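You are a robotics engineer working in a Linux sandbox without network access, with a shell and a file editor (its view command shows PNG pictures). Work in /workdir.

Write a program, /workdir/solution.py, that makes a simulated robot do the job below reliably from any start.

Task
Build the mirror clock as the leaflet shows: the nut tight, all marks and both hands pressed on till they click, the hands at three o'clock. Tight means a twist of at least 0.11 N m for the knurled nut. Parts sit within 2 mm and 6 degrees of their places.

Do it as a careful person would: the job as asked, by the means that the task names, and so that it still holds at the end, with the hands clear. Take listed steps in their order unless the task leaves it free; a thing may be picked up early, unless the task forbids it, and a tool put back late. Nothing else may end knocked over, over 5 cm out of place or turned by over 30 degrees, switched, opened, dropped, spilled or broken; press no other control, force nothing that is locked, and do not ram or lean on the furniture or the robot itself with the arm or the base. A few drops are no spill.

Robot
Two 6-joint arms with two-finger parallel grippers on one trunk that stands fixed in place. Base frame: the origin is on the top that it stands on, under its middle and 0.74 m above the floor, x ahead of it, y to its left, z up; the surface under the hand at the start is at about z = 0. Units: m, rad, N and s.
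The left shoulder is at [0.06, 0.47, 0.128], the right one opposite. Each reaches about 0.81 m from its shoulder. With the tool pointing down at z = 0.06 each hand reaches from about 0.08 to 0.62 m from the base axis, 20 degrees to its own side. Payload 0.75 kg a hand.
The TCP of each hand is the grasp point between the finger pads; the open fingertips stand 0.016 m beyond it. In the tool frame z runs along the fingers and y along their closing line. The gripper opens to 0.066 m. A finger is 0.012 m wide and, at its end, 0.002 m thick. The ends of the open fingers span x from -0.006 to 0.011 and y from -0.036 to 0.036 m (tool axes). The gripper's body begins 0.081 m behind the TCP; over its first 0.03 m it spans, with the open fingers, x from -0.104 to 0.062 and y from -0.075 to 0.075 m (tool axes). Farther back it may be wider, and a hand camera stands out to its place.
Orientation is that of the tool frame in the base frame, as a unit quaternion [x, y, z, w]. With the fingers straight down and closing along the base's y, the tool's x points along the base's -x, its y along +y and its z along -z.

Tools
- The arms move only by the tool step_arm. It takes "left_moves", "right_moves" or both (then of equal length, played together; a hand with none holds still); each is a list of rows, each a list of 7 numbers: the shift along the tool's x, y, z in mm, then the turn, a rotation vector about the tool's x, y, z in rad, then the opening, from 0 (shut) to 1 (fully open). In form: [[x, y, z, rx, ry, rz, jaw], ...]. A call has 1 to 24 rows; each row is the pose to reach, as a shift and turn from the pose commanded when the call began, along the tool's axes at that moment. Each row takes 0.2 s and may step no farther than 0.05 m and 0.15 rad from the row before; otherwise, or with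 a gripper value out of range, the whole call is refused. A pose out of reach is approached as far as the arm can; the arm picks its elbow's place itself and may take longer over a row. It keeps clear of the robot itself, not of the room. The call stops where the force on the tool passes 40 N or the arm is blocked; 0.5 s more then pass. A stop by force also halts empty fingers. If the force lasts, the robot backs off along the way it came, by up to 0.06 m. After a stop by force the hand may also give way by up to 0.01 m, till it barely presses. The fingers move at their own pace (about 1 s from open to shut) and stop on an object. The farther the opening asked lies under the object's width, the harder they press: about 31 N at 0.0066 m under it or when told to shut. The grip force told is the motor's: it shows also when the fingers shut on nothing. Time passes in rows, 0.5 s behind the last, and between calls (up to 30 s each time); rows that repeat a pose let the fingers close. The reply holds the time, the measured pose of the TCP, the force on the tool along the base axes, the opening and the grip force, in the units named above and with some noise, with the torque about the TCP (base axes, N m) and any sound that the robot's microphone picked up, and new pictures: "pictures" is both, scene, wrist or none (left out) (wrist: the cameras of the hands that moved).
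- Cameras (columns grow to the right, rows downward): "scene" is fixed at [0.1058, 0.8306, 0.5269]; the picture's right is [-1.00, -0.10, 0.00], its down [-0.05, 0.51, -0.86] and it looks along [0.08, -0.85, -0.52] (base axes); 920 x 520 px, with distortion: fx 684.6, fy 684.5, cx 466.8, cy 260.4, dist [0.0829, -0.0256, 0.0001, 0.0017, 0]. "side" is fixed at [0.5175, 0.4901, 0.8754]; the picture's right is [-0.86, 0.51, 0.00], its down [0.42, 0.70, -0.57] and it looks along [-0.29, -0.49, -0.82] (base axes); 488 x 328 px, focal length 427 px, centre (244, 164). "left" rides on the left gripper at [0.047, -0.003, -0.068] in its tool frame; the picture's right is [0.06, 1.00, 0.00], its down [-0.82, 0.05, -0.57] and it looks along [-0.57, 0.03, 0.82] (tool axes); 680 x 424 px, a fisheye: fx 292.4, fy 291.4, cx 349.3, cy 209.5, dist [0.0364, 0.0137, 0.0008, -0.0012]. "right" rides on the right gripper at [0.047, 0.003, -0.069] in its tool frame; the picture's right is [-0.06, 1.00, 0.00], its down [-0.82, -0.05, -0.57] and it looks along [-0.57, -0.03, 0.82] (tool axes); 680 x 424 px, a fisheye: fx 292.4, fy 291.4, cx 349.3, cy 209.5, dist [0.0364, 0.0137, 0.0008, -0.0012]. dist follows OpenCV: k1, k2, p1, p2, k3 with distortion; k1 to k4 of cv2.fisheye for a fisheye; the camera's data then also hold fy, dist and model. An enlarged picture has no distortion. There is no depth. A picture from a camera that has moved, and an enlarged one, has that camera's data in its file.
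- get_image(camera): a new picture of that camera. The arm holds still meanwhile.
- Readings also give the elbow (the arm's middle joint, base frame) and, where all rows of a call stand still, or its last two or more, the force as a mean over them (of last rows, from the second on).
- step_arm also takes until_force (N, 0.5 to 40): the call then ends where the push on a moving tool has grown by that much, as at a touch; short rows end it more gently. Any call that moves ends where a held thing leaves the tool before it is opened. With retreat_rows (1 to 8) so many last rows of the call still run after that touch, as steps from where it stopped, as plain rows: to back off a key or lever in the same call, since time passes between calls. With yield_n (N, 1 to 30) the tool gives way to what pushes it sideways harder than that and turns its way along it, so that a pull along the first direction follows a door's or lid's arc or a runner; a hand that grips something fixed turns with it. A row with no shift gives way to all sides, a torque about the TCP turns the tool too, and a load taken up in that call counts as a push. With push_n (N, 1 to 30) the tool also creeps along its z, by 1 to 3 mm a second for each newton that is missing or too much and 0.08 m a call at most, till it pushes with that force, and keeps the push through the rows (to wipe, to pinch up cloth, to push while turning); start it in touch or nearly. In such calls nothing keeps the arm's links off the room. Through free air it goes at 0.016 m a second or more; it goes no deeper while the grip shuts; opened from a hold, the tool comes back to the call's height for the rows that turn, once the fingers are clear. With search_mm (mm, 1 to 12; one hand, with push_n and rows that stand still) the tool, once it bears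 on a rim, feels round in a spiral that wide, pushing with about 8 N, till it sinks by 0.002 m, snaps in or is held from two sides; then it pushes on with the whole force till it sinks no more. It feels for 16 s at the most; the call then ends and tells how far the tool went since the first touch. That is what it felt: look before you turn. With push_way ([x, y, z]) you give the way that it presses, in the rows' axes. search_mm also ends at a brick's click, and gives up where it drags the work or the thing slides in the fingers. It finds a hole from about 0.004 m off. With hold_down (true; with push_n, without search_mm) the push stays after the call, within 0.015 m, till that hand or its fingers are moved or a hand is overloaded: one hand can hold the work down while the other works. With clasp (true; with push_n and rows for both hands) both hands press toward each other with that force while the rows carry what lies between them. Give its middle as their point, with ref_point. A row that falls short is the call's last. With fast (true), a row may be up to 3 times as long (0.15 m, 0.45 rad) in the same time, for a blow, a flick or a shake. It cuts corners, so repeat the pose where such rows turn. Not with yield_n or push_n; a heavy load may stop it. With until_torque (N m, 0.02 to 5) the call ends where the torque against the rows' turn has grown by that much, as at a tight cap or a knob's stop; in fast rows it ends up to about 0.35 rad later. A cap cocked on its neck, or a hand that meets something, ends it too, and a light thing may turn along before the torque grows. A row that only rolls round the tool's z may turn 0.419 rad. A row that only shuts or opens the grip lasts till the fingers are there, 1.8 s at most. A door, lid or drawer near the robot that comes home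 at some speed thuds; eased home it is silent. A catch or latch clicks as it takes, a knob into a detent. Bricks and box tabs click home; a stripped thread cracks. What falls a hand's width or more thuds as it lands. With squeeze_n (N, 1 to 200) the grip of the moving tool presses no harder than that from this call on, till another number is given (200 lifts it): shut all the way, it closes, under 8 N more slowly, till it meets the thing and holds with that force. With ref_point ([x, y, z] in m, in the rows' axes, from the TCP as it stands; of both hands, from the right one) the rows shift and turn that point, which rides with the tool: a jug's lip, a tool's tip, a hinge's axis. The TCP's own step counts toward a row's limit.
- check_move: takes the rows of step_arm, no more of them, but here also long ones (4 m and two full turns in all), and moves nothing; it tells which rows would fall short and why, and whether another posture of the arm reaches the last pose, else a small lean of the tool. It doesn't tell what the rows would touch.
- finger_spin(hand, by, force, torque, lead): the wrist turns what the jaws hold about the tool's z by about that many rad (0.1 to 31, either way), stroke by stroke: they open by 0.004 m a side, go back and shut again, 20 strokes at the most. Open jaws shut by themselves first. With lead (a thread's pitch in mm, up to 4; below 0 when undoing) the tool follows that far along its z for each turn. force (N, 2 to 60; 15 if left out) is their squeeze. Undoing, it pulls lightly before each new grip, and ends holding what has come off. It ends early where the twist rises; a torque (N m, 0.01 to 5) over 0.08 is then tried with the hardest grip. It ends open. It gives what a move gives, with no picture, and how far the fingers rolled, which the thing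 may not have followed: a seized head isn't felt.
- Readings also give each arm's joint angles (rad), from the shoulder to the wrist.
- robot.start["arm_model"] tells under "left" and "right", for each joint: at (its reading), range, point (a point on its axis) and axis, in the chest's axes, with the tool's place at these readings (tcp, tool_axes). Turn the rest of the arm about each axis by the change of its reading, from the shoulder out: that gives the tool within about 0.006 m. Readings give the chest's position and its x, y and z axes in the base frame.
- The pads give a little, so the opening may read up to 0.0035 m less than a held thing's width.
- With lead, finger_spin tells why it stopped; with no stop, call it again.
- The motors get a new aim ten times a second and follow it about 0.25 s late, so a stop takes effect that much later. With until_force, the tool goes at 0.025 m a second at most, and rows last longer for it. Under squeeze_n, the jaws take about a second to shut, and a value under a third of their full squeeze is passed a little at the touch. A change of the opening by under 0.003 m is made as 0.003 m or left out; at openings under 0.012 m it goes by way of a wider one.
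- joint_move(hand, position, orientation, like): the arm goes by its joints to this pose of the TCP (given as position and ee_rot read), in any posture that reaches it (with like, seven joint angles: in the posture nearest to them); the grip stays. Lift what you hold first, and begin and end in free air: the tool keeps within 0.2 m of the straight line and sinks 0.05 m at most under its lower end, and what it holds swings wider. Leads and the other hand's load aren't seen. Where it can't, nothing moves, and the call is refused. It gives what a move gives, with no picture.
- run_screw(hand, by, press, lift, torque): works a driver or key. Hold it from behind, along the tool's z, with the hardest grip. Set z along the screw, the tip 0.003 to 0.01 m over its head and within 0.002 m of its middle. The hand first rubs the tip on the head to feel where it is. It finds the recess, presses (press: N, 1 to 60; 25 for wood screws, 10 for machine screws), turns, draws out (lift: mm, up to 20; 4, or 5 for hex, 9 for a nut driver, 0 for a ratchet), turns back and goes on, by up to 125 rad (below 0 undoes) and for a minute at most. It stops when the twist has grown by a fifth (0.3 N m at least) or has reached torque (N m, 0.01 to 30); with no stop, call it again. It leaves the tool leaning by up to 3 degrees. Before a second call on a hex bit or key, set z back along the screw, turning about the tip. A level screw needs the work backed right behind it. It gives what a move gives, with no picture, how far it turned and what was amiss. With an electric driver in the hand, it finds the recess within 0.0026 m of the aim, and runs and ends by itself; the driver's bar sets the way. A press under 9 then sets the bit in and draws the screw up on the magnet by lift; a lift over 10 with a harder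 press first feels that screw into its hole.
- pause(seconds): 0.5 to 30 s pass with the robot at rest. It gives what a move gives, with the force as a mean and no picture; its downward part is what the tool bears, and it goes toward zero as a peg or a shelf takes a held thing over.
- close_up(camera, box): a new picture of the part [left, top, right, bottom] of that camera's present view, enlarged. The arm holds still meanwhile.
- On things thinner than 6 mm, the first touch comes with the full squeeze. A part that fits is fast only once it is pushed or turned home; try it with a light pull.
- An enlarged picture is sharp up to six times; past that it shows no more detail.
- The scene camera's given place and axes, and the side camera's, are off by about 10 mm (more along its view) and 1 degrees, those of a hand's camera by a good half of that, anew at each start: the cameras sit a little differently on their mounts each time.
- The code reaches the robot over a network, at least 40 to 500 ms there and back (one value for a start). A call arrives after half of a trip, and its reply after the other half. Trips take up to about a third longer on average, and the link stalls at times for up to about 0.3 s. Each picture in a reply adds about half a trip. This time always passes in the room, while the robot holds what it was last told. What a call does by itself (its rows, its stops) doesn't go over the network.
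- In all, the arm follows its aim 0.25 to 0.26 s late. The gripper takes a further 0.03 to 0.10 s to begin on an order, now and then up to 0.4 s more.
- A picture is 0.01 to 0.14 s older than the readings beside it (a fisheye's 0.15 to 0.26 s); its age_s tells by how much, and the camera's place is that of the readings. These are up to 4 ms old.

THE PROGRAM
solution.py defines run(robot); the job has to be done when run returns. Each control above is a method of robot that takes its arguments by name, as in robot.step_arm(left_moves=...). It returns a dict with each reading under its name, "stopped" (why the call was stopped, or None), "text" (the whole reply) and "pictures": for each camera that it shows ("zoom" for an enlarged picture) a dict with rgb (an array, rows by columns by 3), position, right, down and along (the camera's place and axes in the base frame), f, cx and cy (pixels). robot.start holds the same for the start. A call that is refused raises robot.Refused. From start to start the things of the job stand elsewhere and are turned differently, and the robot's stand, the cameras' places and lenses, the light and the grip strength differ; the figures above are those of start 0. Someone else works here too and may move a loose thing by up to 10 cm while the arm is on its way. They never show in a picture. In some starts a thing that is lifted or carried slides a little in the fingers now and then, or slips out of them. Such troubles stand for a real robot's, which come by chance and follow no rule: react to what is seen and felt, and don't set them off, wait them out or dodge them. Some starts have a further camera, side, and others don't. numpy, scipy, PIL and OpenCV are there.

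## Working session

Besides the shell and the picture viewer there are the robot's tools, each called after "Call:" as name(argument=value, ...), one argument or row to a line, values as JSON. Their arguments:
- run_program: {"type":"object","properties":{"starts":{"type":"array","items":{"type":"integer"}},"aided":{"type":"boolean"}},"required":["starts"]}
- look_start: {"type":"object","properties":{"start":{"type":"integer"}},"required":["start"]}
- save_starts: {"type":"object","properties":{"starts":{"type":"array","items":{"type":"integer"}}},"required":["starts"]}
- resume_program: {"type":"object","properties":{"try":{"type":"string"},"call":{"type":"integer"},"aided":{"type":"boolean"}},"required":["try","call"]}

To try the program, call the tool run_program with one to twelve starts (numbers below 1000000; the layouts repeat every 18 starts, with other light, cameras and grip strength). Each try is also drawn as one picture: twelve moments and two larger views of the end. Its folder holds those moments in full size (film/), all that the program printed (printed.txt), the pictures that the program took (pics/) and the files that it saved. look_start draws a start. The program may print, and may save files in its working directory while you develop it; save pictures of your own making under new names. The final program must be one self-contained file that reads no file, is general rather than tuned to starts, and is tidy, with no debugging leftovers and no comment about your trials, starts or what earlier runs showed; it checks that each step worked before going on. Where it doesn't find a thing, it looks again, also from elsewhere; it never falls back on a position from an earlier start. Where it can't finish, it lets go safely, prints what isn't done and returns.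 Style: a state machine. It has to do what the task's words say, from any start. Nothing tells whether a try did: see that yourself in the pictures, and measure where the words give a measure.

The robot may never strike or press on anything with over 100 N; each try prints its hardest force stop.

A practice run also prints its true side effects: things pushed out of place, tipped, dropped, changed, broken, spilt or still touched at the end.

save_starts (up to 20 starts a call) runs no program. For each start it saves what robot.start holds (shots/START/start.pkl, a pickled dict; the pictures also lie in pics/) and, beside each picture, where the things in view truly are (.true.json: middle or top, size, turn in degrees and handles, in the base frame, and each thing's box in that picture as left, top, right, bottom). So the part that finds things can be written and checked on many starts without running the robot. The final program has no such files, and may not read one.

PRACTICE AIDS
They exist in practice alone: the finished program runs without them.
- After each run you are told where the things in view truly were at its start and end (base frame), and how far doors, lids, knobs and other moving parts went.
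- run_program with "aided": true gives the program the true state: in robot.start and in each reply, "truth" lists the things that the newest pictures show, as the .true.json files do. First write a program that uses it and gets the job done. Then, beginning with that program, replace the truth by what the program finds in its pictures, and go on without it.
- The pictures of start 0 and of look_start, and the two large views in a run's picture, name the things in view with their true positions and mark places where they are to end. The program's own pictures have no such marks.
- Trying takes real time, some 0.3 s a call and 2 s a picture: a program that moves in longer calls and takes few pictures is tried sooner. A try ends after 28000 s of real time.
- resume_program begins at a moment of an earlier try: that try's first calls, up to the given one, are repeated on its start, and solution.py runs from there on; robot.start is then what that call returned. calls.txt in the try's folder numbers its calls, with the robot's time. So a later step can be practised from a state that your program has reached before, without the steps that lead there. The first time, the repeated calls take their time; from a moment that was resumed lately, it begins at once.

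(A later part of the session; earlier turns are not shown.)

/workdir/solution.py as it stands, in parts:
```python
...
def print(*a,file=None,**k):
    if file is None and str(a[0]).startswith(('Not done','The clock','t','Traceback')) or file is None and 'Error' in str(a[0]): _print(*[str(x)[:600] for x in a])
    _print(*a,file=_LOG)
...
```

Call:
run_program(
  starts=[72,73,74,75,76,77,78,79,80,81,83,88],
)

```text
start 72: the program ran to its end; ended at 157 s after 110 calls; force stops 0; side effects: none; picture: runs/038_start72/film.png
truly, at the start (base frame, m): centre rosette middle [0.378, 0.243, 0.013], turned -49.0 degrees; yellow round mark middle [0.259, -0.241, 0.016], turned -152.0 degrees; green round mark middle [0.287, -0.365, 0.011], turned -179.0 degrees; red diamond mark middle [0.32, -0.182, 0.016], turned -39.0 degrees; green round mark middle [0.157, -0.162, 0.011], turned -91.0 degrees; yellow round mark middle [0.165, -0.278, 0.012], turned -74.0 degrees; red diamond mark middle [0.215, -0.24, 0.016], turned 12.0 degrees; yellow round mark middle [0.272, 0.162, 0.016], turned 29.0 degrees; green round mark middle [0.27, 0.22, 0.016], turned 46.0 degrees; red diamond mark middle [0.159, 0.359, 0.008], turned -61.0 degrees; green round mark middle [0.117, 0.213, 0.008], turned 60.0 degrees; yellow round mark middle [0.218, 0.183, 0.016], turned 1.0 degrees; red diamond mark middle [0.115, 0.106, 0.008], turned -130.0 degrees; knurled nut middle [0.374, -0.329, 0.013], turned 102.0 degrees; hour hand middle [0.372, 0.149, 0.013], turned 147.0 degrees; minute hand middle [0.399, -0.249, 0.015], turned 155.0 degrees
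truly, at the end (base frame, m): centre rosette middle [0.378, 0.243, 0.013], turned -49.0 degrees; yellow round mark middle [0.259, -0.241, 0.016], turned -152.0 degrees; green round mark middle [0.287, -0.365, 0.011], turned -179.0 degrees; red diamond mark middle [0.32, -0.182, 0.016], turned -39.0 degrees; green round mark middle [0.157, -0.162, 0.011], turned -91.0 degrees; yellow round mark middle [0.165, -0.278, 0.012], turned -74.0 degrees; red diamond mark middle [0.215, -0.24, 0.016], turned 12.0 degrees; yellow round mark middle [0.272, 0.162, 0.016], turned 29.0 degrees; green round mark middle [0.27, 0.22, 0.016], turned 46.0 degrees; red diamond mark middle [0.159, 0.359, 0.008], turned -61.0 degrees; green round mark middle [0.117, 0.213, 0.008], turned 60.0 degrees; yellow round mark middle [0.218, 0.183, 0.016], turned 1.0 degrees; red diamond mark middle [0.115, 0.106, 0.008], turned -130.0 degrees; knurled nut middle [0.374, -0.329, 0.013], turned 102.0 degrees; hour hand middle [0.372, 0.149, 0.013], turned 147.0 degrees; minute hand middle [0.344, -0.01, 0.073], turned -89.0 degrees
The clock is built.
t157 calls 110 pics 30

start 73: the program ran to its end; ended at 329 s after 208 calls; force stops 0; side effects: none; picture: runs/038_start73/film.png
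truly, at the start (base frame, m): centre rosette middle [0.285, 0.342, 0.011], turned 59.0 degrees; yellow round mark middle [0.165, -0.214, 0.016], turned 111.0 degrees; green round mark middle [0.193, -0.264, 0.016], turned -115.0 degrees; red diamond mark middle [0.22, -0.182, 0.016], turned -39.0 degrees; green round mark middle [0.118, -0.18, 0.016], turned -22.0 degrees; yellow round mark middle [0.121, -0.271, 0.016], turned 161.0 degrees; red diamond mark middle [0.11, -0.225, 0.016], turned -14.0 degrees; yellow round mark middle [0.172, 0.162, 0.016], turned 29.0 degrees; green round mark middle [0.17, 0.22, 0.016], turned 46.0 degrees; red diamond mark middle [0.173, 0.297, 0.016], turned -23.0 degrees; green round mark middle [0.067, 0.326, 0.012], turned -46.0 degrees; yellow round mark middle [0.093, 0.249, 0.016], turned 129.0 degrees; red diamond mark middle [0.084, 0.155, 0.016], turned -171.0 degrees; knurled nut middle [0.229, -0.348, 0.013], turned 86.0 degrees; hour hand middle [0.293, 0.155, 0.013], turned -135.0 degrees; minute hand middle [0.308, -0.191, 0.015], turned -147.0 degrees
truly, at the end (base frame, m): centre rosette middle [0.285, 0.342, 0.01], turned 59.0 degrees; yellow round mark middle [0.165, -0.214, 0.016], turned 111.0 degrees; green round mark middle [0.193, -0.264, 0.016], turned -115.0 degrees; red diamond mark middle [0.22, -0.182, 0.016], turned -39.0 degrees; green round mark middle [0.118, -0.18, 0.016], turned -22.0 degrees; yellow round mark middle [0.121, -0.271, 0.016], turned 161.0 degrees; red diamond mark middle [0.11, -0.225, 0.016], turned -14.0 degrees; yellow round mark middle [0.172, 0.162, 0.016], turned 29.0 degrees; green round mark middle [0.17, 0.22, 0.016], turned 46.0 degrees; red diamond mark middle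 [0.173, 0.297, 0.016], turned -23.0 degrees; green round mark middle [0.067, 0.326, 0.012], turned -46.0 degrees; yellow round mark middle [0.093, 0.249, 0.016], turned 129.0 degrees; red diamond mark middle [0.084, 0.155, 0.016], turned -171.0 degrees; knurled nut middle [0.229, -0.348, 0.012], turned 86.0 degrees; hour hand middle [0.293, 0.155, 0.013], turned -135.0 degrees; minute hand middle [0.242, -0.011, 0.073], turned -85.0 degrees
The clock is built.
t329 calls 208 pics 55

start 74: the program ran to its end; ended at 173 s after 123 calls; force stops 0; side effects: none; picture: runs/038_start74/film.png
truly, at the start (base frame, m): centre rosette middle [0.375, 0.244, 0.013], turned -153.0 degrees; yellow round mark middle [0.222, -0.242, 0.016], turned -73.0 degrees; green round mark middle [0.251, -0.309, 0.016], turned -4.0 degrees; red diamond mark middle [0.27, -0.182, 0.016], turned -39.0 degrees; green round mark middle [0.172, -0.161, 0.016], turned -154.0 degrees; yellow round mark middle [0.106, -0.338, 0.011], turned -86.0 degrees; red diamond mark middle [0.165, -0.24, 0.016], turned 12.0 degrees; yellow round mark middle [0.198, 0.143, 0.016], turned 57.0 degrees; green round mark middle [0.24, 0.236, 0.016], turned 86.0 degrees; red diamond mark middle [0.22, 0.28, 0.016], turned 63.0 degrees; green round mark middle [-0.006, 0.322, 0.008], turned 106.0 degrees; yellow round mark middle [0.115, 0.223, 0.012], turned 101.0 degrees; red diamond mark middle [0.037, 0.097, 0.008], turned -117.0 degrees; knurled nut middle [0.318, -0.265, 0.013], turned 115.0 degrees; hour hand middle [0.297, 0.192, 0.013], turned -65.0 degrees; minute hand middle [0.388, -0.183, 0.015], turned -75.0 degrees
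truly, at the end (base frame, m): centre rosette middle [0.375, 0.244, 0.013], turned -153.0 degrees; yellow round mark middle [0.222, -0.242, 0.016], turned -73.0 degrees; green round mark middle [0.251, -0.309, 0.016], turned -4.0 degrees; red diamond mark middle [0.27, -0.182, 0.016], turned -39.0 degrees; green round mark middle [0.172, -0.161, 0.016], turned -154.0 degrees; yellow round mark middle [0.106, -0.338, 0.011], turned -86.0 degrees; red diamond mark middle [0.165, -0.24, 0.016], turned 12.0 degrees; yellow round mark middle [0.198, 0.143, 0.016], turned 57.0 degrees; green round mark middle [0.24, 0.236, 0.016], turned 86.0 degrees; red diamond mark middle [0.22, 0.28, 0.016], turned 63.0 degrees; green round mark middle [-0.006, 0.322, 0.008], turned 106.0 degrees; yellow round mark middle [0.115, 0.223, 0.012], turned 101.0 degrees; red diamond mark middle [0.037, 0.097, 0.008], turned -117.0 degrees; knurled nut middle [0.318, -0.265, 0.013], turned 115.0 degrees; hour hand middle [0.297, 0.192, 0.013], turned -65.0 degrees; minute hand middle [0.294, -0.011, 0.073], turned -90.0 degrees
The clock is built.
t173 calls 123 pics 32

start 75: the program ran to its end; ended at 149 s after 108 calls; force stops 0; side effects: none; picture: runs/038_start75/film.png
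truly, at the start (base frame, m): centre rosette middle [0.306, 0.305, 0.013], turned -141.0 degrees; yellow round mark middle [0.222, -0.242, 0.016], turned -73.0 degrees; green round mark middle [0.238, -0.29, 0.016], turned 42.0 degrees; red diamond mark middle [0.292, -0.2, 0.016], turned 155.0 degrees; green round mark middle [0.145, -0.185, 0.016], turned 174.0 degrees; yellow round mark middle [0.205, -0.36, 0.012], turned 115.0 degrees; red diamond mark middle [0.127, -0.239, 0.016], turned 63.0 degrees; yellow round mark middle [0.222, 0.162, 0.016], turned 29.0 degrees; green round mark middle [0.225, 0.257, 0.016], turned -64.0 degrees; red diamond mark middle [0.223, 0.314, 0.016], turned -40.0 degrees; green round mark middle [0.15, 0.287, 0.016], turned 140.0 degrees; yellow round mark middle [0.024, 0.186, 0.008], turned -64.0 degrees; red diamond mark middle [0.052, 0.108, 0.008], turned 30.0 degrees; knurled nut middle [0.285, -0.28, 0.013], turned -90.0 degrees; hour hand middle [0.299, 0.163, 0.013], turned 106.0 degrees; minute hand middle [0.346, -0.235, 0.015], turned -170.0 degrees
truly, at the end (base frame, m): centre rosette middle [0.306, 0.305, 0.013], turned -141.0 degrees; yellow round mark middle [0.222, -0.242, 0.016], turned -73.0 degrees; green round mark middle [0.238, -0.29, 0.016], turned 42.0 degrees; red diamond mark middle [0.292, -0.2, 0.016], turned 155.0 degrees; green round mark middle [0.145, -0.185, 0.016], turned 174.0 degrees; yellow round mark middle [0.205, -0.36, 0.012], turned 115.0 degrees; red diamond mark middle [0.127, -0.239, 0.016], turned 63.0 degrees; yellow round mark middle [0.222, 0.162, 0.016], turned 29.0 degrees; green round mark middle [0.225, 0.257, 0.016], turned -64.0 degrees; red diamond mark middle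 [0.223, 0.314, 0.016], turned -40.0 degrees; green round mark middle [0.15, 0.287, 0.016], turned 140.0 degrees; yellow round mark middle [0.024, 0.186, 0.008], turned -64.0 degrees; red diamond mark middle [0.052, 0.108, 0.008], turned 30.0 degrees; knurled nut middle [0.285, -0.28, 0.013], turned -90.0 degrees; hour hand middle [0.299, 0.163, 0.013], turned 106.0 degrees; minute hand middle [0.294, -0.014, 0.073], turned -95.0 degrees
The clock is built.
t149 calls 108 pics 30

start 76: the program ran to its end; ended at 286 s after 189 calls; force stops 0; side effects: none; picture: runs/038_start76/film.png
truly, at the start (base frame, m): centre rosette middle [0.403, 0.262, 0.013], turned 17.0 degrees; yellow round mark middle [0.272, -0.292, 0.016], turned -73.0 degrees; green round mark middle [0.274, -0.352, 0.016], turned -56.0 degrees; red diamond mark middle [0.32, -0.232, 0.016], turned -39.0 degrees; green round mark middle [0.246, -0.235, 0.016], turned -163.0 degrees; yellow round mark middle [0.202, -0.351, 0.016], turned -22.0 degrees; red diamond mark middle [0.154, -0.277, 0.01], turned 100.0 degrees; yellow round mark middle [0.272, 0.112, 0.016], turned 29.0 degrees; green round mark middle [0.262, 0.215, 0.016], turned -163.0 degrees; red diamond mark middle [0.277, 0.289, 0.013], turned 74.0 degrees; green round mark middle [0.185, 0.239, 0.016], turned -43.0 degrees; yellow round mark middle [0.06, 0.162, 0.008], turned 127.0 degrees; red diamond mark middle [0.057, 0.071, 0.008], turned -61.0 degrees; knurled nut middle [0.381, -0.365, 0.013], turned -31.0 degrees; hour hand middle [0.404, 0.153, 0.013], turned 29.0 degrees; minute hand middle [0.415, -0.286, 0.015], turned -164.0 degrees
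truly, at the end (base frame, m): centre rosette middle [0.403, 0.262, 0.013], turned 17.0 degrees; yellow round mark middle [0.272, -0.292, 0.016], turned -73.0 degrees; green round mark middle [0.274, -0.352, 0.016], turned -56.0 degrees; red diamond mark middle [0.32, -0.232, 0.016], turned -39.0 degrees; green round mark middle [0.246, -0.235, 0.016], turned -163.0 degrees; yellow round mark middle [0.202, -0.351, 0.016], turned -22.0 degrees; red diamond mark middle [0.154, -0.277, 0.01], turned 100.0 degrees; yellow round mark middle [0.272, 0.112, 0.016], turned 29.0 degrees; green round mark middle [0.262, 0.215, 0.016], turned -163.0 degrees; red diamond mark middle [0.277, 0.288, 0.013], turned 74.0 degrees; green round mark middle [0.185, 0.239, 0.016], turned -43.0 degrees; yellow round mark middle [0.06, 0.162, 0.008], turned 127.0 degrees; red diamond mark middle [0.057, 0.071, 0.008], turned -61.0 degrees; knurled nut middle [0.381, -0.365, 0.012], turned -31.0 degrees; hour hand middle [0.404, 0.153, 0.013], turned 29.0 degrees; minute hand middle [0.338, -0.05, 0.073], turned -67.0 degrees
Not done: the minute hand is fixed 23 degrees off
t286 calls 189 pics 50

start 77: the program ran to its end; ended at 205 s after 154 calls; force stops 0; side effects: none; picture: runs/038_start77/film.png
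truly, at the start (base frame, m): centre rosette middle [0.352, 0.383, 0.012], turned -26.0 degrees; yellow round mark middle [0.272, -0.192, 0.016], turned -73.0 degrees; green round mark middle [0.271, -0.244, 0.016], turned -137.0 degrees; red diamond mark middle [0.339, -0.174, 0.016], turned -97.0 degrees; green round mark middle [0.196, -0.13, 0.016], turned 65.0 degrees; yellow round mark middle [0.205, -0.286, 0.016], turned 0.0 degrees; red diamond mark middle [0.215, -0.19, 0.016], turned 12.0 degrees; yellow round mark middle [0.284, 0.189, 0.016], turned -8.0 degrees; green round mark middle [0.29, 0.253, 0.016], turned 34.0 degrees; red diamond mark middle [0.28, 0.334, 0.016], turned -4.0 degrees; green round mark middle [0.166, 0.358, 0.012], turned -150.0 degrees; yellow round mark middle [0.121, 0.293, 0.008], turned -74.0 degrees; red diamond mark middle [0.164, 0.21, 0.011], turned -48.0 degrees; knurled nut middle [0.32, -0.308, 0.009], turned 164.0 degrees; hour hand middle [0.385, 0.239, 0.013], turned 89.0 degrees; minute hand middle [0.414, -0.163, 0.015], turned -161.0 degrees
truly, at the end (base frame, m): centre rosette middle [0.352, 0.383, 0.012], turned -26.0 degrees; yellow round mark middle [0.272, -0.192, 0.016], turned -73.0 degrees; green round mark middle [0.271, -0.244, 0.016], turned -137.0 degrees; red diamond mark middle [0.339, -0.174, 0.016], turned -97.0 degrees; green round mark middle [0.196, -0.13, 0.016], turned 65.0 degrees; yellow round mark middle [0.205, -0.286, 0.016], turned 0.0 degrees; red diamond mark middle [0.215, -0.19, 0.016], turned 12.0 degrees; yellow round mark middle [0.284, 0.189, 0.016], turned -8.0 degrees; green round mark middle [0.29, 0.253, 0.016], turned 34.0 degrees; red diamond mark middle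 [0.28, 0.334, 0.016], turned -4.0 degrees; green round mark middle [0.165, 0.358, 0.012], turned -150.0 degrees; yellow round mark middle [0.121, 0.293, 0.008], turned -74.0 degrees; red diamond mark middle [0.164, 0.21, 0.011], turned -48.0 degrees; knurled nut middle [0.32, -0.308, 0.009], turned 165.0 degrees; hour hand middle [0.385, 0.239, 0.013], turned 89.0 degrees; minute hand middle [0.342, 0.033, 0.073], turned -96.0 degrees
The clock is built.
t204 calls 154 pics 40

start 78: the program ran to its end; ended at 421 s after 251 calls; force stops 0; side effects: none; picture: runs/038_start78/film.png
truly, at the start (base frame, m): centre rosette middle [0.368, 0.317, 0.005], turned -2.0 degrees; yellow round mark middle [0.272, -0.292, 0.016], turned -73.0 degrees; green round mark middle [0.29, -0.343, 0.016], turned 90.0 degrees; red diamond mark middle [0.335, -0.262, 0.016], turned -24.0 degrees; green round mark middle [0.193, -0.239, 0.016], turned 61.0 degrees; yellow round mark middle [0.203, -0.372, 0.016], turned 21.0 degrees; red diamond mark middle [0.199, -0.314, 0.016], turned 66.0 degrees; yellow round mark middle [0.272, 0.112, 0.016], turned 29.0 degrees; green round mark middle [0.27, 0.17, 0.016], turned 46.0 degrees; red diamond mark middle [0.27, 0.23, 0.016], turned 63.0 degrees; green round mark middle [0.186, 0.342, 0.008], turned 118.0 degrees; yellow round mark middle [0.041, 0.123, 0.008], turned 36.0 degrees; red diamond mark middle [0.204, 0.149, 0.016], turned 91.0 degrees; knurled nut middle [0.335, -0.33, 0.013], turned -90.0 degrees; hour hand middle [0.378, 0.137, 0.013], turned 6.0 degrees; minute hand middle [0.41, -0.257, 0.015], turned 126.0 degrees
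truly, at the end (base frame, m): centre rosette middle [0.368, 0.317, 0.005], turned -2.0 degrees; yellow round mark middle [0.272, -0.292, 0.016], turned -73.0 degrees; green round mark middle [0.29, -0.343, 0.016], turned 90.0 degrees; red diamond mark middle [0.335, -0.262, 0.016], turned -24.0 degrees; green round mark middle [0.193, -0.239, 0.016], turned 61.0 degrees; yellow round mark middle [0.203, -0.372, 0.016], turned 21.0 degrees; red diamond mark middle [0.199, -0.314, 0.016], turned 66.0 degrees; yellow round mark middle [0.272, 0.112, 0.016], turned 29.0 degrees; green round mark middle [0.27, 0.17, 0.016], turned 46.0 degrees; red diamond mark middle [0.27, 0.23, 0.016], turned 63.0 degrees; green round mark middle [0.186, 0.342, 0.008], turned 118.0 degrees; yellow round mark middle [0.041, 0.123, 0.008], turned 36.0 degrees; red diamond mark middle [0.204, 0.149, 0.016], turned 91.0 degrees; knurled nut middle [0.335, -0.33, 0.012], turned -90.0 degrees; hour hand middle [0.378, 0.137, 0.013], turned 6.0 degrees; minute hand middle [0.35, -0.068, 0.042], turned 51.0 degrees

start 79: the program ran to its end; ended at 194 s after 140 calls; force stops 0; side effects: none; picture: runs/038_start79/film.png
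truly, at the start (base frame, m): centre rosette middle [0.324, 0.349, 0.01], turned 21.0 degrees; yellow round mark middle [0.234, -0.254, 0.016], turned 22.0 degrees; green round mark middle [0.224, -0.302, 0.016], turned -56.0 degrees; red diamond mark middle [0.288, -0.185, 0.016], turned -97.0 degrees; green round mark middle [0.155, -0.213, 0.016], turned 20.0 degrees; yellow round mark middle [0.128, -0.359, 0.012], turned -100.0 degrees; red diamond mark middle [0.12, -0.261, 0.014], turned 96.0 degrees; yellow round mark middle [0.222, 0.162, 0.016], turned 29.0 degrees; green round mark middle [0.204, 0.213, 0.016], turned 71.0 degrees; red diamond mark middle [0.191, 0.317, 0.016], turned -87.0 degrees; green round mark middle [0.156, 0.243, 0.016], turned 133.0 degrees; yellow round mark middle [0.015, 0.129, 0.008], turned 120.0 degrees; red diamond mark middle [0.133, 0.16, 0.016], turned -170.0 degrees; knurled nut middle [0.313, -0.312, 0.013], turned -155.0 degrees; hour hand middle [0.3, 0.18, 0.013], turned -41.0 degrees; minute hand middle [0.388, -0.212, 0.015], turned -135.0 degrees
truly, at the end (base frame, m): centre rosette middle [0.324, 0.349, 0.01], turned 21.0 degrees; yellow round mark middle [0.234, -0.254, 0.016], turned 22.0 degrees; green round mark middle [0.224, -0.302, 0.016], turned -56.0 degrees; red diamond mark middle [0.288, -0.185, 0.016], turned -97.0 degrees; green round mark middle [0.155, -0.213, 0.016], turned 20.0 degrees; yellow round mark middle [0.128, -0.359, 0.012], turned -100.0 degrees; red diamond mark middle [0.12, -0.261, 0.014], turned 96.0 degrees; yellow round mark middle [0.222, 0.162, 0.016], turned 29.0 degrees; green round mark middle [0.204, 0.213, 0.016], turned 70.0 degrees; red diamond mark middle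 [0.191, 0.317, 0.016], turned -87.0 degrees; green round mark middle [0.156, 0.243, 0.016], turned 133.0 degrees; yellow round mark middle [0.015, 0.129, 0.008], turned 120.0 degrees; red diamond mark middle [0.133, 0.16, 0.016], turned -170.0 degrees; knurled nut middle [0.313, -0.312, 0.013], turned -155.0 degrees; hour hand middle [0.3, 0.18, 0.013], turned -41.0 degrees; minute hand middle [0.294, -0.009, 0.073], turned -88.0 degrees
The clock is built.
t194 calls 140 pics 46

start 80: the program ran to its end; ended at 179 s after 115 calls; force stops 0; side effects: none; picture: runs/038_start80/film.png
truly, at the start (base frame, m): centre rosette middle [0.431, 0.294, 0.013], turned -27.0 degrees; yellow round mark middle [0.272, -0.192, 0.016], turned -73.0 degrees; green round mark middle [0.231, -0.281, 0.016], turned 12.0 degrees; red diamond mark middle [0.343, -0.122, 0.016], turned -179.0 degrees; green round mark middle [0.19, -0.106, 0.016], turned -157.0 degrees; yellow round mark middle [0.165, -0.303, 0.012], turned 156.0 degrees; red diamond mark middle [0.163, -0.151, 0.012], turned 29.0 degrees; yellow round mark middle [0.272, 0.187, 0.016], turned 98.0 degrees; green round mark middle [0.267, 0.291, 0.016], turned -32.0 degrees; red diamond mark middle [0.276, 0.359, 0.016], turned -77.0 degrees; green round mark middle [0.156, 0.375, 0.011], turned -87.0 degrees; yellow round mark middle [0.2, 0.293, 0.016], turned -13.0 degrees; red diamond mark middle [0.065, 0.154, 0.008], turned 163.0 degrees; knurled nut middle [0.313, -0.256, 0.013], turned 106.0 degrees; hour hand middle [0.335, 0.225, 0.013], turned -1.0 degrees; minute hand middle [0.389, -0.141, 0.015], turned -1.0 degrees
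truly, at the end (base frame, m): centre rosette middle [0.431, 0.294, 0.013], turned -28.0 degrees; yellow round mark middle [0.272, -0.192, 0.016], turned -73.0 degrees; green round mark middle [0.231, -0.281, 0.016], turned 12.0 degrees; red diamond mark middle [0.343, -0.122, 0.016], turned -179.0 degrees; green round mark middle [0.19, -0.106, 0.016], turned -157.0 degrees; yellow round mark middle [0.165, -0.303, 0.012], turned 156.0 degrees; red diamond mark middle [0.163, -0.151, 0.012], turned 29.0 degrees; yellow round mark middle [0.272, 0.187, 0.016], turned 98.0 degrees; green round mark middle [0.267, 0.291, 0.016], turned -32.0 degrees; red diamond mark middle [0.276, 0.359, 0.016], turned -77.0 degrees; green round mark middle [0.156, 0.375, 0.011], turned -87.0 degrees; yellow round mark middle [0.2, 0.293, 0.016], turned -13.0 degrees; red diamond mark middle [0.065, 0.154, 0.008], turned 163.0 degrees; knurled nut middle [0.313, -0.256, 0.013], turned 106.0 degrees; hour hand middle [0.335, 0.225, 0.013], turned -1.0 degrees; minute hand middle [0.344, 0.04, 0.073], turned -90.0 degrees
The clock is built.
t179 calls 115 pics 30

start 81: the program ran to its end; ended at 285 s after 228 calls; force stops 0; side effects: none; picture: runs/038_start81/film.png
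truly, at the start (base frame, m): centre rosette middle [0.429, 0.35, 0.013], turned 175.0 degrees; yellow round mark middle [0.271, -0.178, 0.016], turned 83.0 degrees; green round mark middle [0.295, -0.293, 0.016], turned 138.0 degrees; red diamond mark middle [0.344, -0.136, 0.016], turned -83.0 degrees; green round mark middle [0.182, -0.107, 0.016], turned 85.0 degrees; yellow round mark middle [0.187, -0.266, 0.016], turned -119.0 degrees; red diamond mark middle [0.205, -0.177, 0.016], turned -14.0 degrees; yellow round mark middle [0.28, 0.217, 0.016], turned 83.0 degrees; green round mark middle [0.27, 0.27, 0.016], turned 46.0 degrees; red diamond mark middle [0.28, 0.37, 0.016], turned -132.0 degrees; green round mark middle [0.195, 0.421, 0.008], turned 166.0 degrees; yellow round mark middle [0.149, 0.277, 0.008], turned -122.0 degrees; red diamond mark middle [0.12, 0.152, 0.008], turned 176.0 degrees; knurled nut middle [0.325, -0.195, 0.013], turned 17.0 degrees; hour hand middle [0.344, 0.229, 0.013], turned 157.0 degrees; minute hand middle [0.396, -0.185, 0.015], turned -170.0 degrees
truly, at the end (base frame, m): centre rosette middle [0.429, 0.35, 0.013], turned 175.0 degrees; yellow round mark middle [0.271, -0.178, 0.016], turned 83.0 degrees; green round mark middle [0.295, -0.293, 0.016], turned 138.0 degrees; red diamond mark middle [0.344, -0.136, 0.016], turned -83.0 degrees; green round mark middle [0.182, -0.107, 0.016], turned 85.0 degrees; yellow round mark middle [0.187, -0.266, 0.016], turned -119.0 degrees; red diamond mark middle [0.205, -0.177, 0.016], turned -14.0 degrees; yellow round mark middle [0.28, 0.217, 0.016], turned 83.0 degrees; green round mark middle [0.27, 0.27, 0.016], turned 46.0 degrees; red diamond mark middle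 [0.28, 0.37, 0.016], turned -132.0 degrees; green round mark middle [0.195, 0.421, 0.008], turned 166.0 degrees; yellow round mark middle [0.149, 0.277, 0.008], turned -122.0 degrees; red diamond mark middle [0.12, 0.152, 0.008], turned 176.0 degrees; knurled nut middle [0.325, -0.195, 0.012], turned 17.0 degrees; hour hand middle [0.344, 0.229, 0.013], turned 157.0 degrees; minute hand middle [0.342, 0.038, 0.073], turned -86.0 degrees
The clock is built.
t285 calls 228 pics 56

start 83: the program ran to its end; ended at 133 s after 93 calls; force stops 0; side effects: none; picture: runs/038_start83/film.png
truly, at the start (base frame, m): centre rosette middle [0.427, 0.195, 0.013], turned -176.0 degrees; yellow round mark middle [0.272, -0.342, 0.016], turned -73.0 degrees; green round mark middle [0.232, -0.467, 0.011], turned 177.0 degrees; red diamond mark middle [0.348, -0.274, 0.016], turned -6.0 degrees; green round mark middle [0.213, -0.27, 0.016], turned 97.0 degrees; yellow round mark middle [0.177, -0.465, 0.011], turned -173.0 degrees; red diamond mark middle [0.215, -0.34, 0.016], turned 12.0 degrees; yellow round mark middle [0.272, 0.062, 0.016], turned 29.0 degrees; green round mark middle [0.27, 0.12, 0.016], turned 46.0 degrees; red diamond mark middle [0.27, 0.18, 0.016], turned 63.0 degrees; green round mark middle [0.218, 0.205, 0.016], turned 152.0 degrees; yellow round mark middle [0.115, 0.109, 0.008], turned 101.0 degrees; red diamond mark middle [0.164, 0.095, 0.012], turned -160.0 degrees; knurled nut middle [0.334, -0.453, 0.011], turned -72.0 degrees; hour hand middle [0.325, 0.081, 0.013], turned 117.0 degrees; minute hand middle [0.396, -0.335, 0.015], turned -170.0 degrees
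truly, at the end (base frame, m): centre rosette middle [0.427, 0.195, 0.013], turned -176.0 degrees; yellow round mark middle [0.272, -0.342, 0.016], turned -73.0 degrees; green round mark middle [0.232, -0.467, 0.011], turned 177.0 degrees; red diamond mark middle [0.348, -0.274, 0.016], turned -6.0 degrees; green round mark middle [0.213, -0.27, 0.016], turned 97.0 degrees; yellow round mark middle [0.177, -0.465, 0.011], turned -173.0 degrees; red diamond mark middle [0.215, -0.34, 0.016], turned 12.0 degrees; yellow round mark middle [0.272, 0.062, 0.016], turned 29.0 degrees; green round mark middle [0.27, 0.12, 0.016], turned 46.0 degrees; red diamond mark middle [0.27, 0.18, 0.016], turned 63.0 degrees; green round mark middle [0.218, 0.205, 0.016], turned 152.0 degrees; yellow round mark middle [0.115, 0.109, 0.008], turned 101.0 degrees; red diamond mark middle [0.164, 0.095, 0.012], turned -160.0 degrees; knurled nut middle [0.334, -0.453, 0.011], turned -72.0 degrees; hour hand middle [0.325, 0.081, 0.013], turned 117.0 degrees; minute hand middle [0.343, -0.111, 0.073], turned -90.0 degrees
The clock is built.
t133 calls 93 pics 28

start 88: the program ran to its end; ended at 187 s after 110 calls; force stops 0; side effects: none; picture: runs/038_start88/film.png
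truly, at the start (base frame, m): centre rosette middle [0.399, 0.217, 0.013], turned 97.0 degrees; yellow round mark middle [0.22, -0.204, 0.016], turned 18.0 degrees; green round mark middle [0.192, -0.306, 0.016], turned -130.0 degrees; red diamond mark middle [0.286, -0.177, 0.016], turned 71.0 degrees; green round mark middle [0.163, -0.164, 0.016], turned 7.0 degrees; yellow round mark middle [0.145, -0.291, 0.016], turned 123.0 degrees; red diamond mark middle [0.132, -0.215, 0.016], turned 40.0 degrees; yellow round mark middle [0.222, 0.162, 0.016], turned 29.0 degrees; green round mark middle [0.22, 0.22, 0.016], turned 46.0 degrees; red diamond mark middle [0.185, 0.351, 0.01], turned 3.0 degrees; green round mark middle [0.054, 0.232, 0.008], turned 148.0 degrees; yellow round mark middle [0.162, 0.222, 0.016], turned 97.0 degrees; red diamond mark middle [0.041, 0.124, 0.008], turned 72.0 degrees; knurled nut middle [0.263, -0.257, 0.013], turned 14.0 degrees; hour hand middle [0.328, 0.198, 0.013], turned 99.0 degrees; minute hand middle [0.346, -0.235, 0.015], turned -170.0 degrees
truly, at the end (base frame, m): centre rosette middle [0.399, 0.217, 0.013], turned 97.0 degrees; yellow round mark middle [0.22, -0.204, 0.016], turned 18.0 degrees; green round mark middle [0.192, -0.306, 0.016], turned -130.0 degrees; red diamond mark middle [0.286, -0.177, 0.016], turned 71.0 degrees; green round mark middle [0.163, -0.164, 0.016], turned 7.0 degrees; yellow round mark middle [0.145, -0.291, 0.016], turned 123.0 degrees; red diamond mark middle [0.132, -0.215, 0.016], turned 40.0 degrees; yellow round mark middle [0.222, 0.162, 0.016], turned 29.0 degrees; green round mark middle [0.22, 0.22, 0.016], turned 46.0 degrees; red diamond mark middle [0.185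, 0.351, 0.01], turned 3.0 degrees; green round mark middle [0.054, 0.232, 0.008], turned 148.0 degrees; yellow round mark middle [0.162, 0.222, 0.016], turned 97.0 degrees; red diamond mark middle [0.041, 0.124, 0.008], turned 72.0 degrees; knurled nut middle [0.263, -0.257, 0.013], turned 14.0 degrees; hour hand middle [0.328, 0.198, 0.013], turned 99.0 degrees; minute hand middle [0.294, -0.012, 0.073], turned -92.0 degrees
The clock is built.
t187 calls 110 pics 30
```

```bash
cd /workdir && cp /tmp/h_job_037.py src/h_job.py && cat src/[a-y]_*.py > solution.py && cmp solution.py my/final_037.py && echo restored; for f in runs/038_*/log.txt; do echo -n "${f:5:11}: "; python3 - $f <<'E'
import re,sys
out=[]
for l in open(sys.argv[1]):
    m=re.match(r'== (insert|press|pick|set_down|recover) ',l)
    if m: out.append(m.group(1))
    m=re.match(r'seated \[(.*?)\] t(\S+) y(\S+)',l)
    if m: out.append(f"[z{m.group(1).split(', ')[2]} y{m.group(3)}]")
    if l.startswith('seated None'): out.append('[None]')
    if l.startswith('!!'): out.append(l.strip()[3:70])
    if 'snap' in l: out.append('SNAP')
    if 'pop' in l: out.append('POP')
print(' '.join(out))
E
done
```

```text
restored
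038_start72: pick insert [z1.7 y-1.2] press SNAP [z-0.3 y0.6]
038_start73: pick insert [z1.6 y-3.0] pick insert [z1.4 y-2.7] pick insert [z1.8 y-2.6] pick insert [z1.4 y-1.3] press SNAP [z-0.6 y4.9]
038_start74: pick insert [z1.7 y-1.5] press [z-0.5 y-0.5] press SNAP [z-0.3 y-0.3]
038_start75: pick insert [z1.7 y-2.2] press SNAP [z-0.5 y-4.2]
038_start76: pick insert [z1.6 y-3.1] pick insert [z1.6 y4.2] pick insert [z1.7 y-2.5] press [z-0.6 y0.8] press SNAP [z-0.7 y23.1]
038_start77: pick insert [z1.2 y-2.7] pick insert [z1.2 y0.5] press SNAP [z-0.3 y-5.9]
038_start78: pick insert [None] [None] [None] [None] check Trouble('the part is not seen on its seat') recover pick pick pick pick pick
038_start79: pick pick insert [z1.6 y0.0] press SNAP [z-0.3 y2.3]
038_start80: pick insert [z1.1 y-1.5] press SNAP [z-0.3 y0.3]
038_start81: pick insert [z1.1 y-4.1] pick insert [z1.3 y-5.4] pick insert [z1.4 y-3.0] pick insert [z1.2 y0.4] press SNAP [z-0.3 y3.7]
038_start83: pick insert SNAP [z-0.7 y0.1]
038_start88: pick insert [z2.3 y-1.2] press SNAP [z0.3 y-2.0]
```

```bash
cd /workdir; awk '/== look . minute/{p=1} p' runs/038_start78/log.txt | cut -c1-175 | sed -n 1,135p
```

```text
== look r minute hand t86 call58 w202 at [414.4, -251.5, 14.0]
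  [59 step_ r t90 w207 n12]  [ 404.9 -260.9   79.6] F [1.8, 0.1, 3.4] w 0.066 0.0  
  [61 get_image pic19]
glance y1[416,-253] things 16
  [62 close_up pic20]
recognise minute hand s0.85 [443.6, -234.0, 11.1] t0.4 y-144.1
== pick r minute hand t90 call62 w213
  grasp r c14.0 [444.1, -233.6, 14.7] t11.5 y35.9 head0.07 w0.0165 held [-1.3, 0.0, -3.4] t11.8 y180.0
  [63 step_ r t93 w216 n4]  [ 423.6 -246.8   72.3] F [6.6, 6.0, 0.1] w 0.066 0.1  
  [65 get_image pic21]
  [66 close_up pic22]
measure minute hand s0.99 [443.1, -234.3, 11.8] t0.7 y-144.1 guess-off [0.6, -0.0, 0.7, -1.7, -5.6, 0.3]
  grasp r c14.1 [443.6, -233.9, 15.4] t11.5 y35.9 head0.07 w0.0165 held [-1.4, 0.0, -3.4] t12.1 y180.0
  [67 step_ r t96 w224 n4]  [ 438.3 -237.2   45.7] F [0.4, 0.2, 3.9] w 0.0299 0.0  
  [68 step_ r t97 w227 n2]  [ 437.5 -238.7   38.3] F [5.2, 2.3, 0.2] w 0.0299 0.0  
   settled off [0.2, -0.9, 0.1, 8.2, -25.4, -3.0]
  [69 step_ r t98 w229 n2]  [ 438.8 -236.1   26.5] F [-8.0, -4.9, 0.8] w 0.0299 0.0  
   settled off [-0.5, 0.3, -1.0, 1.0, 1.2, 3.5]
  [70 step_ r t99 w232 n1]  [ 438.8 -235.9   26.6] F [-5.7, -2.4, 0.5] w 0.0156 31.7  
  [71 step_ r t100 w235 n3]  [ 437.9 -236.5   44. ] F [1.0, 1.6, -5.9] w 0.0156 31.8  
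== carry r minute hand t100 call71 w235
seating [312.1, -57.6, 70.2] t12.1 y179.8
  [72 step_ r t105 w247 n24]  [ 361.  -113.4  102.5] F [-7.3, -8.3, -1.1] w 0.0156 31.8  
  [73 step_ r t108 w253 n11]  [312.4 -64.1 102.4] F [-3.6, -3.5, 0.9] w 0.0156 32.4  
  [75 get_image pic23]
dial [313.2, -58.2, 36.4] t0.2 y-0.1
  [76 close_up pic24]
measure minute hand s0.90 [311.9, -58.9, 84.4] t3.8 y0.3 guess-off [-2.7, 0.2, -3.2, 61.0, 24.7, 20.5]
held [0.9, -0.2, -6.2] t11.2 y-178.5
seating [315.1, -58.1, 73.9] t11.1 y178.4
== insert r minute hand t108 call76 w259
  [77 step_ r t111 w263 n2]  [314.  -62.8  96.7] F [-6.5, -10.9, -2.5] w 0.0156 32.0  
   settled off [-0.1, -0.8, 0.0, 5.5, 2.6, 2.7]
  [78 step_ r t112 w265 n2]  [314.2 -62.7  90.8] F [4.9, 7.9, 6.5] w 0.0156 31.8  
  [79 step_ r t113 w271 n3]  [314.4 -62.6  90.9] F [-3.5, -6.6, 7.4] w 0.0156 32.5  
   bear 3 off [0.4, -0.6, 4.7, 2.8, -3.3, -1.7]
  [80 step_ r t114 w274 n3]  [314.4 -62.5  90.9] F [-5.7, -8.8, 3.4] w 0.0156 31.6  
   bear 1 off [0.4, -0.6, 4.7, -1.1, 0.8, -1.2]
  [81 step_ r t117 w282 n10]  [314.5 -62.5  90.8] F [-1.8, -4.9, 7.5] w 0.0156 32.0  
  [82 step_ r t118 w286 n3]  [314.5 -62.5  90.8] F [-3.6, -5.0, 9.0] w 0.0156 31.6  
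   bear 3 off [0.5, -0.6, 4.6, -0.4, 0.8, 4.7]
  [83 step_ r t119 w290 n3]  [314.4 -62.4  90.8] F [2.0, 2.0, 9.6] w 0.0156 32.2  
   bear 1 off [0.4, -0.5, 4.6, -1.1, -1.2, -1.2]
  [84 step_ r t122 w299 n10]  [314.5 -62.4  90.7] F [4.4, 6.3, 11.3] w 0.0156 32.1  
  [85 step_ r t123 w303 n3]  [314.6 -62.4  90.7] F [-2.8, -4.2, 9.6] w 0.0156 31.4  
   bear 3 off [0.6, -0.4, 4.5, 3.5, -1.3, 4.3]
  [86 step_ r t124 w306 n3]  [314.6 -62.3  90.8] F [-5.5, -10.1, 4.9] w 0.0156 32.1  
   bear 1 off [0.6, -0.3, 4.6, 1.5, -1.2, 4.6]
  [87 step_ r t126 w315 n10]  [314.7 -61.8  90.6] F [-1.9, -2.6, 5.0] w 0.0156 31.4  
  [88 step_ r t128 w319 n3]  [314.7 -61.8  90.6] F [1.7, 2.6, 11.0] w 0.0156 31.9  
   bear 3 off [0.7, 0.2, 4.4, 5.1, 0.6, 0.1]
  [89 step_ r t129 w323 n3]  [314.7 -61.8  90.6] F [-2.9, -3.8, 8.2] w 0.0156 32.0  
   bear 1 off [0.7, 0.2, 4.4, 3.1, 0.7, 0.3]
  [90 step_ r t131 w331 n10]  [315.7 -62.2  89.8] F [3.4, 4.2, 7.0] w 0.0156 32.3  
  [91 step_ r t132 w335 n3]  [315.8 -62.2  89.8] F [3.1, 3.2, 11.5] w 0.0156 31.9  
   bear 3 off [1.8, -0.1, 3.6, 4.8, 0.4, -3.9]
  [92 step_ r t134 w338 n3]  [315.8 -62.2  89.7] F [-2.5, -4.7, 6.4] w 0.0156 32.2  
   bear 1 off [1.8, -0.1, 3.5, 4.7, -1.5, -3.9]
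  [93 step_ r t136 w350 n10]  [315.9 -61.7  89.3] F [5.7, 8.2, 9.2] w 0.0153 32.3  
  [94 step_ r t137 w355 n3]  [316.1 -61.7  89. ] F [-3.2, -5.5, 6.2] w 0.0153 32.5  
   bear 3 off [2.2, 0.3, 2.8, 4.9, -3.7, -2.0]
  [96 get_image pic25]
dial [313.3, -58.5, 36.7] t0.1 y-0.1
  [97 close_up pic26]
measure minute hand s0.83 [313.1, -57.9, 71.2] t14.4 y3.8 guess-off [-3.0, 0.2, 0.6, 22.2, 257.6, 69.4]
held [4.0, -0.4, -6.1] t5.6 y-174.0
  [98 step_ r t140 w369 n5]  [314.1 -61.2  87.8] F [6.0, 9.3, 8.3] w 0.0146 31.6  
   bear 2 off [1.5, 0.2, -0.1, 0.4, 7.8, 2.2]
  [99 step_ r t142 w373 n3]  [314.1 -61.2  87.8] F [3.2, 3.3, 10.9] w 0.0146 31.9  
   bear 3 off [1.5, 0.1, -0.2, 2.3, 7.8, 0.2]
  [100 step_ r t143 w379 n3]  [314.  -61.1  87.9] F [-2.0, -4.4, -1.6] w 0.0146 32.1  
   bear 0 off [-0.1, 0.1, 0.1, -2.0, 0.2, 2.0]
  [101 step_ r t144 w381 n1]  [313.8 -61.4  88. ] F [-2.4, -4.0, -2.9] w 0.0276 0.0  
  [102 step_ r t145 w383 n3]  [313.2 -62.7  97.5] F [1.1, 0.6, -5.7] w 0.0276 0.1  
== check r minute hand t145 call102 w383
  [103 step_ r t149 w389 n18]  [307.4 -68.5 134.1] F [7.4, 12.8, 1.1] w 0.0655 0.1  
  [105 get_image pic27]
dial [312.3, -57.9, 36.0] t0.1 y-0.1
  [106 close_up pic28]
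measure minute hand s0.18 [312.4, -57.9, 72.0] t0.0 y-9.7 guess-off [-0.0, 0.0, 4.5, -0.4, -1.4, -166.7]
seated None
  [107 step_ r t156 w405 n15]  [329.6 -74.4 135.6] F [-5.2, -6.7, -1.5] w 0.0655 0.0  
  [109 get_image pic29]
dial [312.7, -57.9, 36.5] t0.2 y-0.1
  [110 close_up pic30]
measure minute hand s0.18 [312.8, -57.7, 65.9] t0.4 y-33.1 guess-off [0.1, 0.2, -2.1, 5.4, -3.0, -576.7]
seated None
  [111 step_ r t165 w424 n24]  [298.1 -54.1 139.8] F [-4.2, -11.5, -2.5] w 0.0655 0.1  
  [112 step_ r t166 w426 n3]  [296.3 -52.3 139.9] F [-1.5, -6.7, -0.4] w 0.0655 0.1  
  [114 get_image pic31]
dial [312.6, -58.1, 35.4] t0.1 y-0.0
  [115 close_up pic32]
measure minute hand s0.30 [312.6, -58.2, 75.3] t0.2 y23.7 guess-off [-0.0, -0.1, 8.4, 1.3, 3.2, 414.9]
seated None
  [116 step_ r t173 w444 n19]  [ 303.9 -106.6  120.3] F [-5.7, -4.6, -0.1] w 0.0655 0.1  
  [118 get_image pic33]
dial [313.9, -58.3, 37.0] t0.2 y-0.3
  [119 close_up pic34]
measure minute hand s0.23 [313.8, -58.3, 76.1] t0.2 y12.8 guess-off [-0.0, 0.0, 7.6, 3.1, 1.1, 229.2]
seated None

!! check Trouble('the part is not seen on its seat')
minute hand, check: the part is not seen on its seat
== recover r minute hand t173 call119 w450
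  [120 step_ r t178 w454 n1]  [ 304.3 -106.2  120.6] F [-4.2, -3.4, -0.2] w 0.0655 0.1  
  [121 step_ r t179 w457 n3]  [ 303.2 -107.3  138.4] F [0.9, 0.7, -4.8] w 0.0655 0.1  
  [122 step_ r t182 w462 n13]  [ 300.4 -104.   137.7] F [-4.4, -6.2, -1.8] w 0.0655 0.2  
  [124 get_image pic35]
glance r1[276,243] r1[341,-262] r1[208,159] g1[275,180] g1[295,-345] y1[356,-68] y2[276,121] y2[338,-329] y2[276,-294] things 16
  [125 step_ r t187 w472 n15]  [ 311.1 -109.5  139.6] F [-5.6, -6.0, -0.5] w 0.0655 0.1  
  [127 get_image pic36]
glance r1[275,242] r1[206,160] g1[274,181] y2[276,122] y1[350,-72] w1[377,139] things 16
== choose r minute hand t187 call127 w475
  grasp l c128.3 [314.4, -72.2, 40.5] t17.2 y0.0 head1.13 w0.0165 held [-1.9, 0.0, -3.6] t17.2 y0.0
  grasp r c116.9 [313.7, -72.2, 40.0] t0.0 y0.0 head-1.00 w0.0165 held [0.0, 0.0, -3.5] t0.0 y0.0
== look r minute hand t187 call127 w476 at [349.6, -72.2, 43.0]
  [128 step_ r t190 w480 n8]  [342.6 -81.5 110.2] F [1.2, 2.0, 2.8] w 0.0655 0.0  
  [130 get_image pic37]
glance o1[376,305] g1[269,189] y1[356,-68] w1[382,139] things 16
  [131 close_up pic38]
recognise minute hand s0.28 [334.4, -93.0, 32.9] t0.0 y46.3
recognise minute hand s0.28 [333.1, -93.8, 37.6] t0.0 y45.6
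  [132 step_ r t197 w495 n15]  [330.7 -65.7 107.2] F [-5.2, -10.7, -2.0] w 0.0655 0.0  
  [134 get_image pic39]
glance g1[195,-241] y1[356,-69] things 16
  [135 close_up pic40]
recognise minute hand s0.60 [344.4, -99.7, 32.5] t0.0 y53.2
recognise minute hand s0.59 [343.5, -99.7, 33.5] t0.1 y53.2
  [136 step_ r t205 w514 n24]  [361.7 -84.5 103.5] F [-9.0, -8.8, -2.4] w 0.0655 0.1  
  [137 step_ r t206 w515 n3]  [364.2 -86.8 103.3] F [-9.3, -9.7, -1.1] w 0.0655 0.1  
  [139 get_image pic41]
glance r1[196,-320] g1[190,-240] y1[266,119] y1[357,-71] w1[395,137] things 16
  [140 close_up pic42]
recognise minute hand s0.65 [334.6, -96.1, 40.4] t24.5 y48.9
  [141 step_ r t214 w533 n24]  [360.4 -74.9 109. ] F [-5.4, -11.3, -2.4] w 0.0655 0.0  
```

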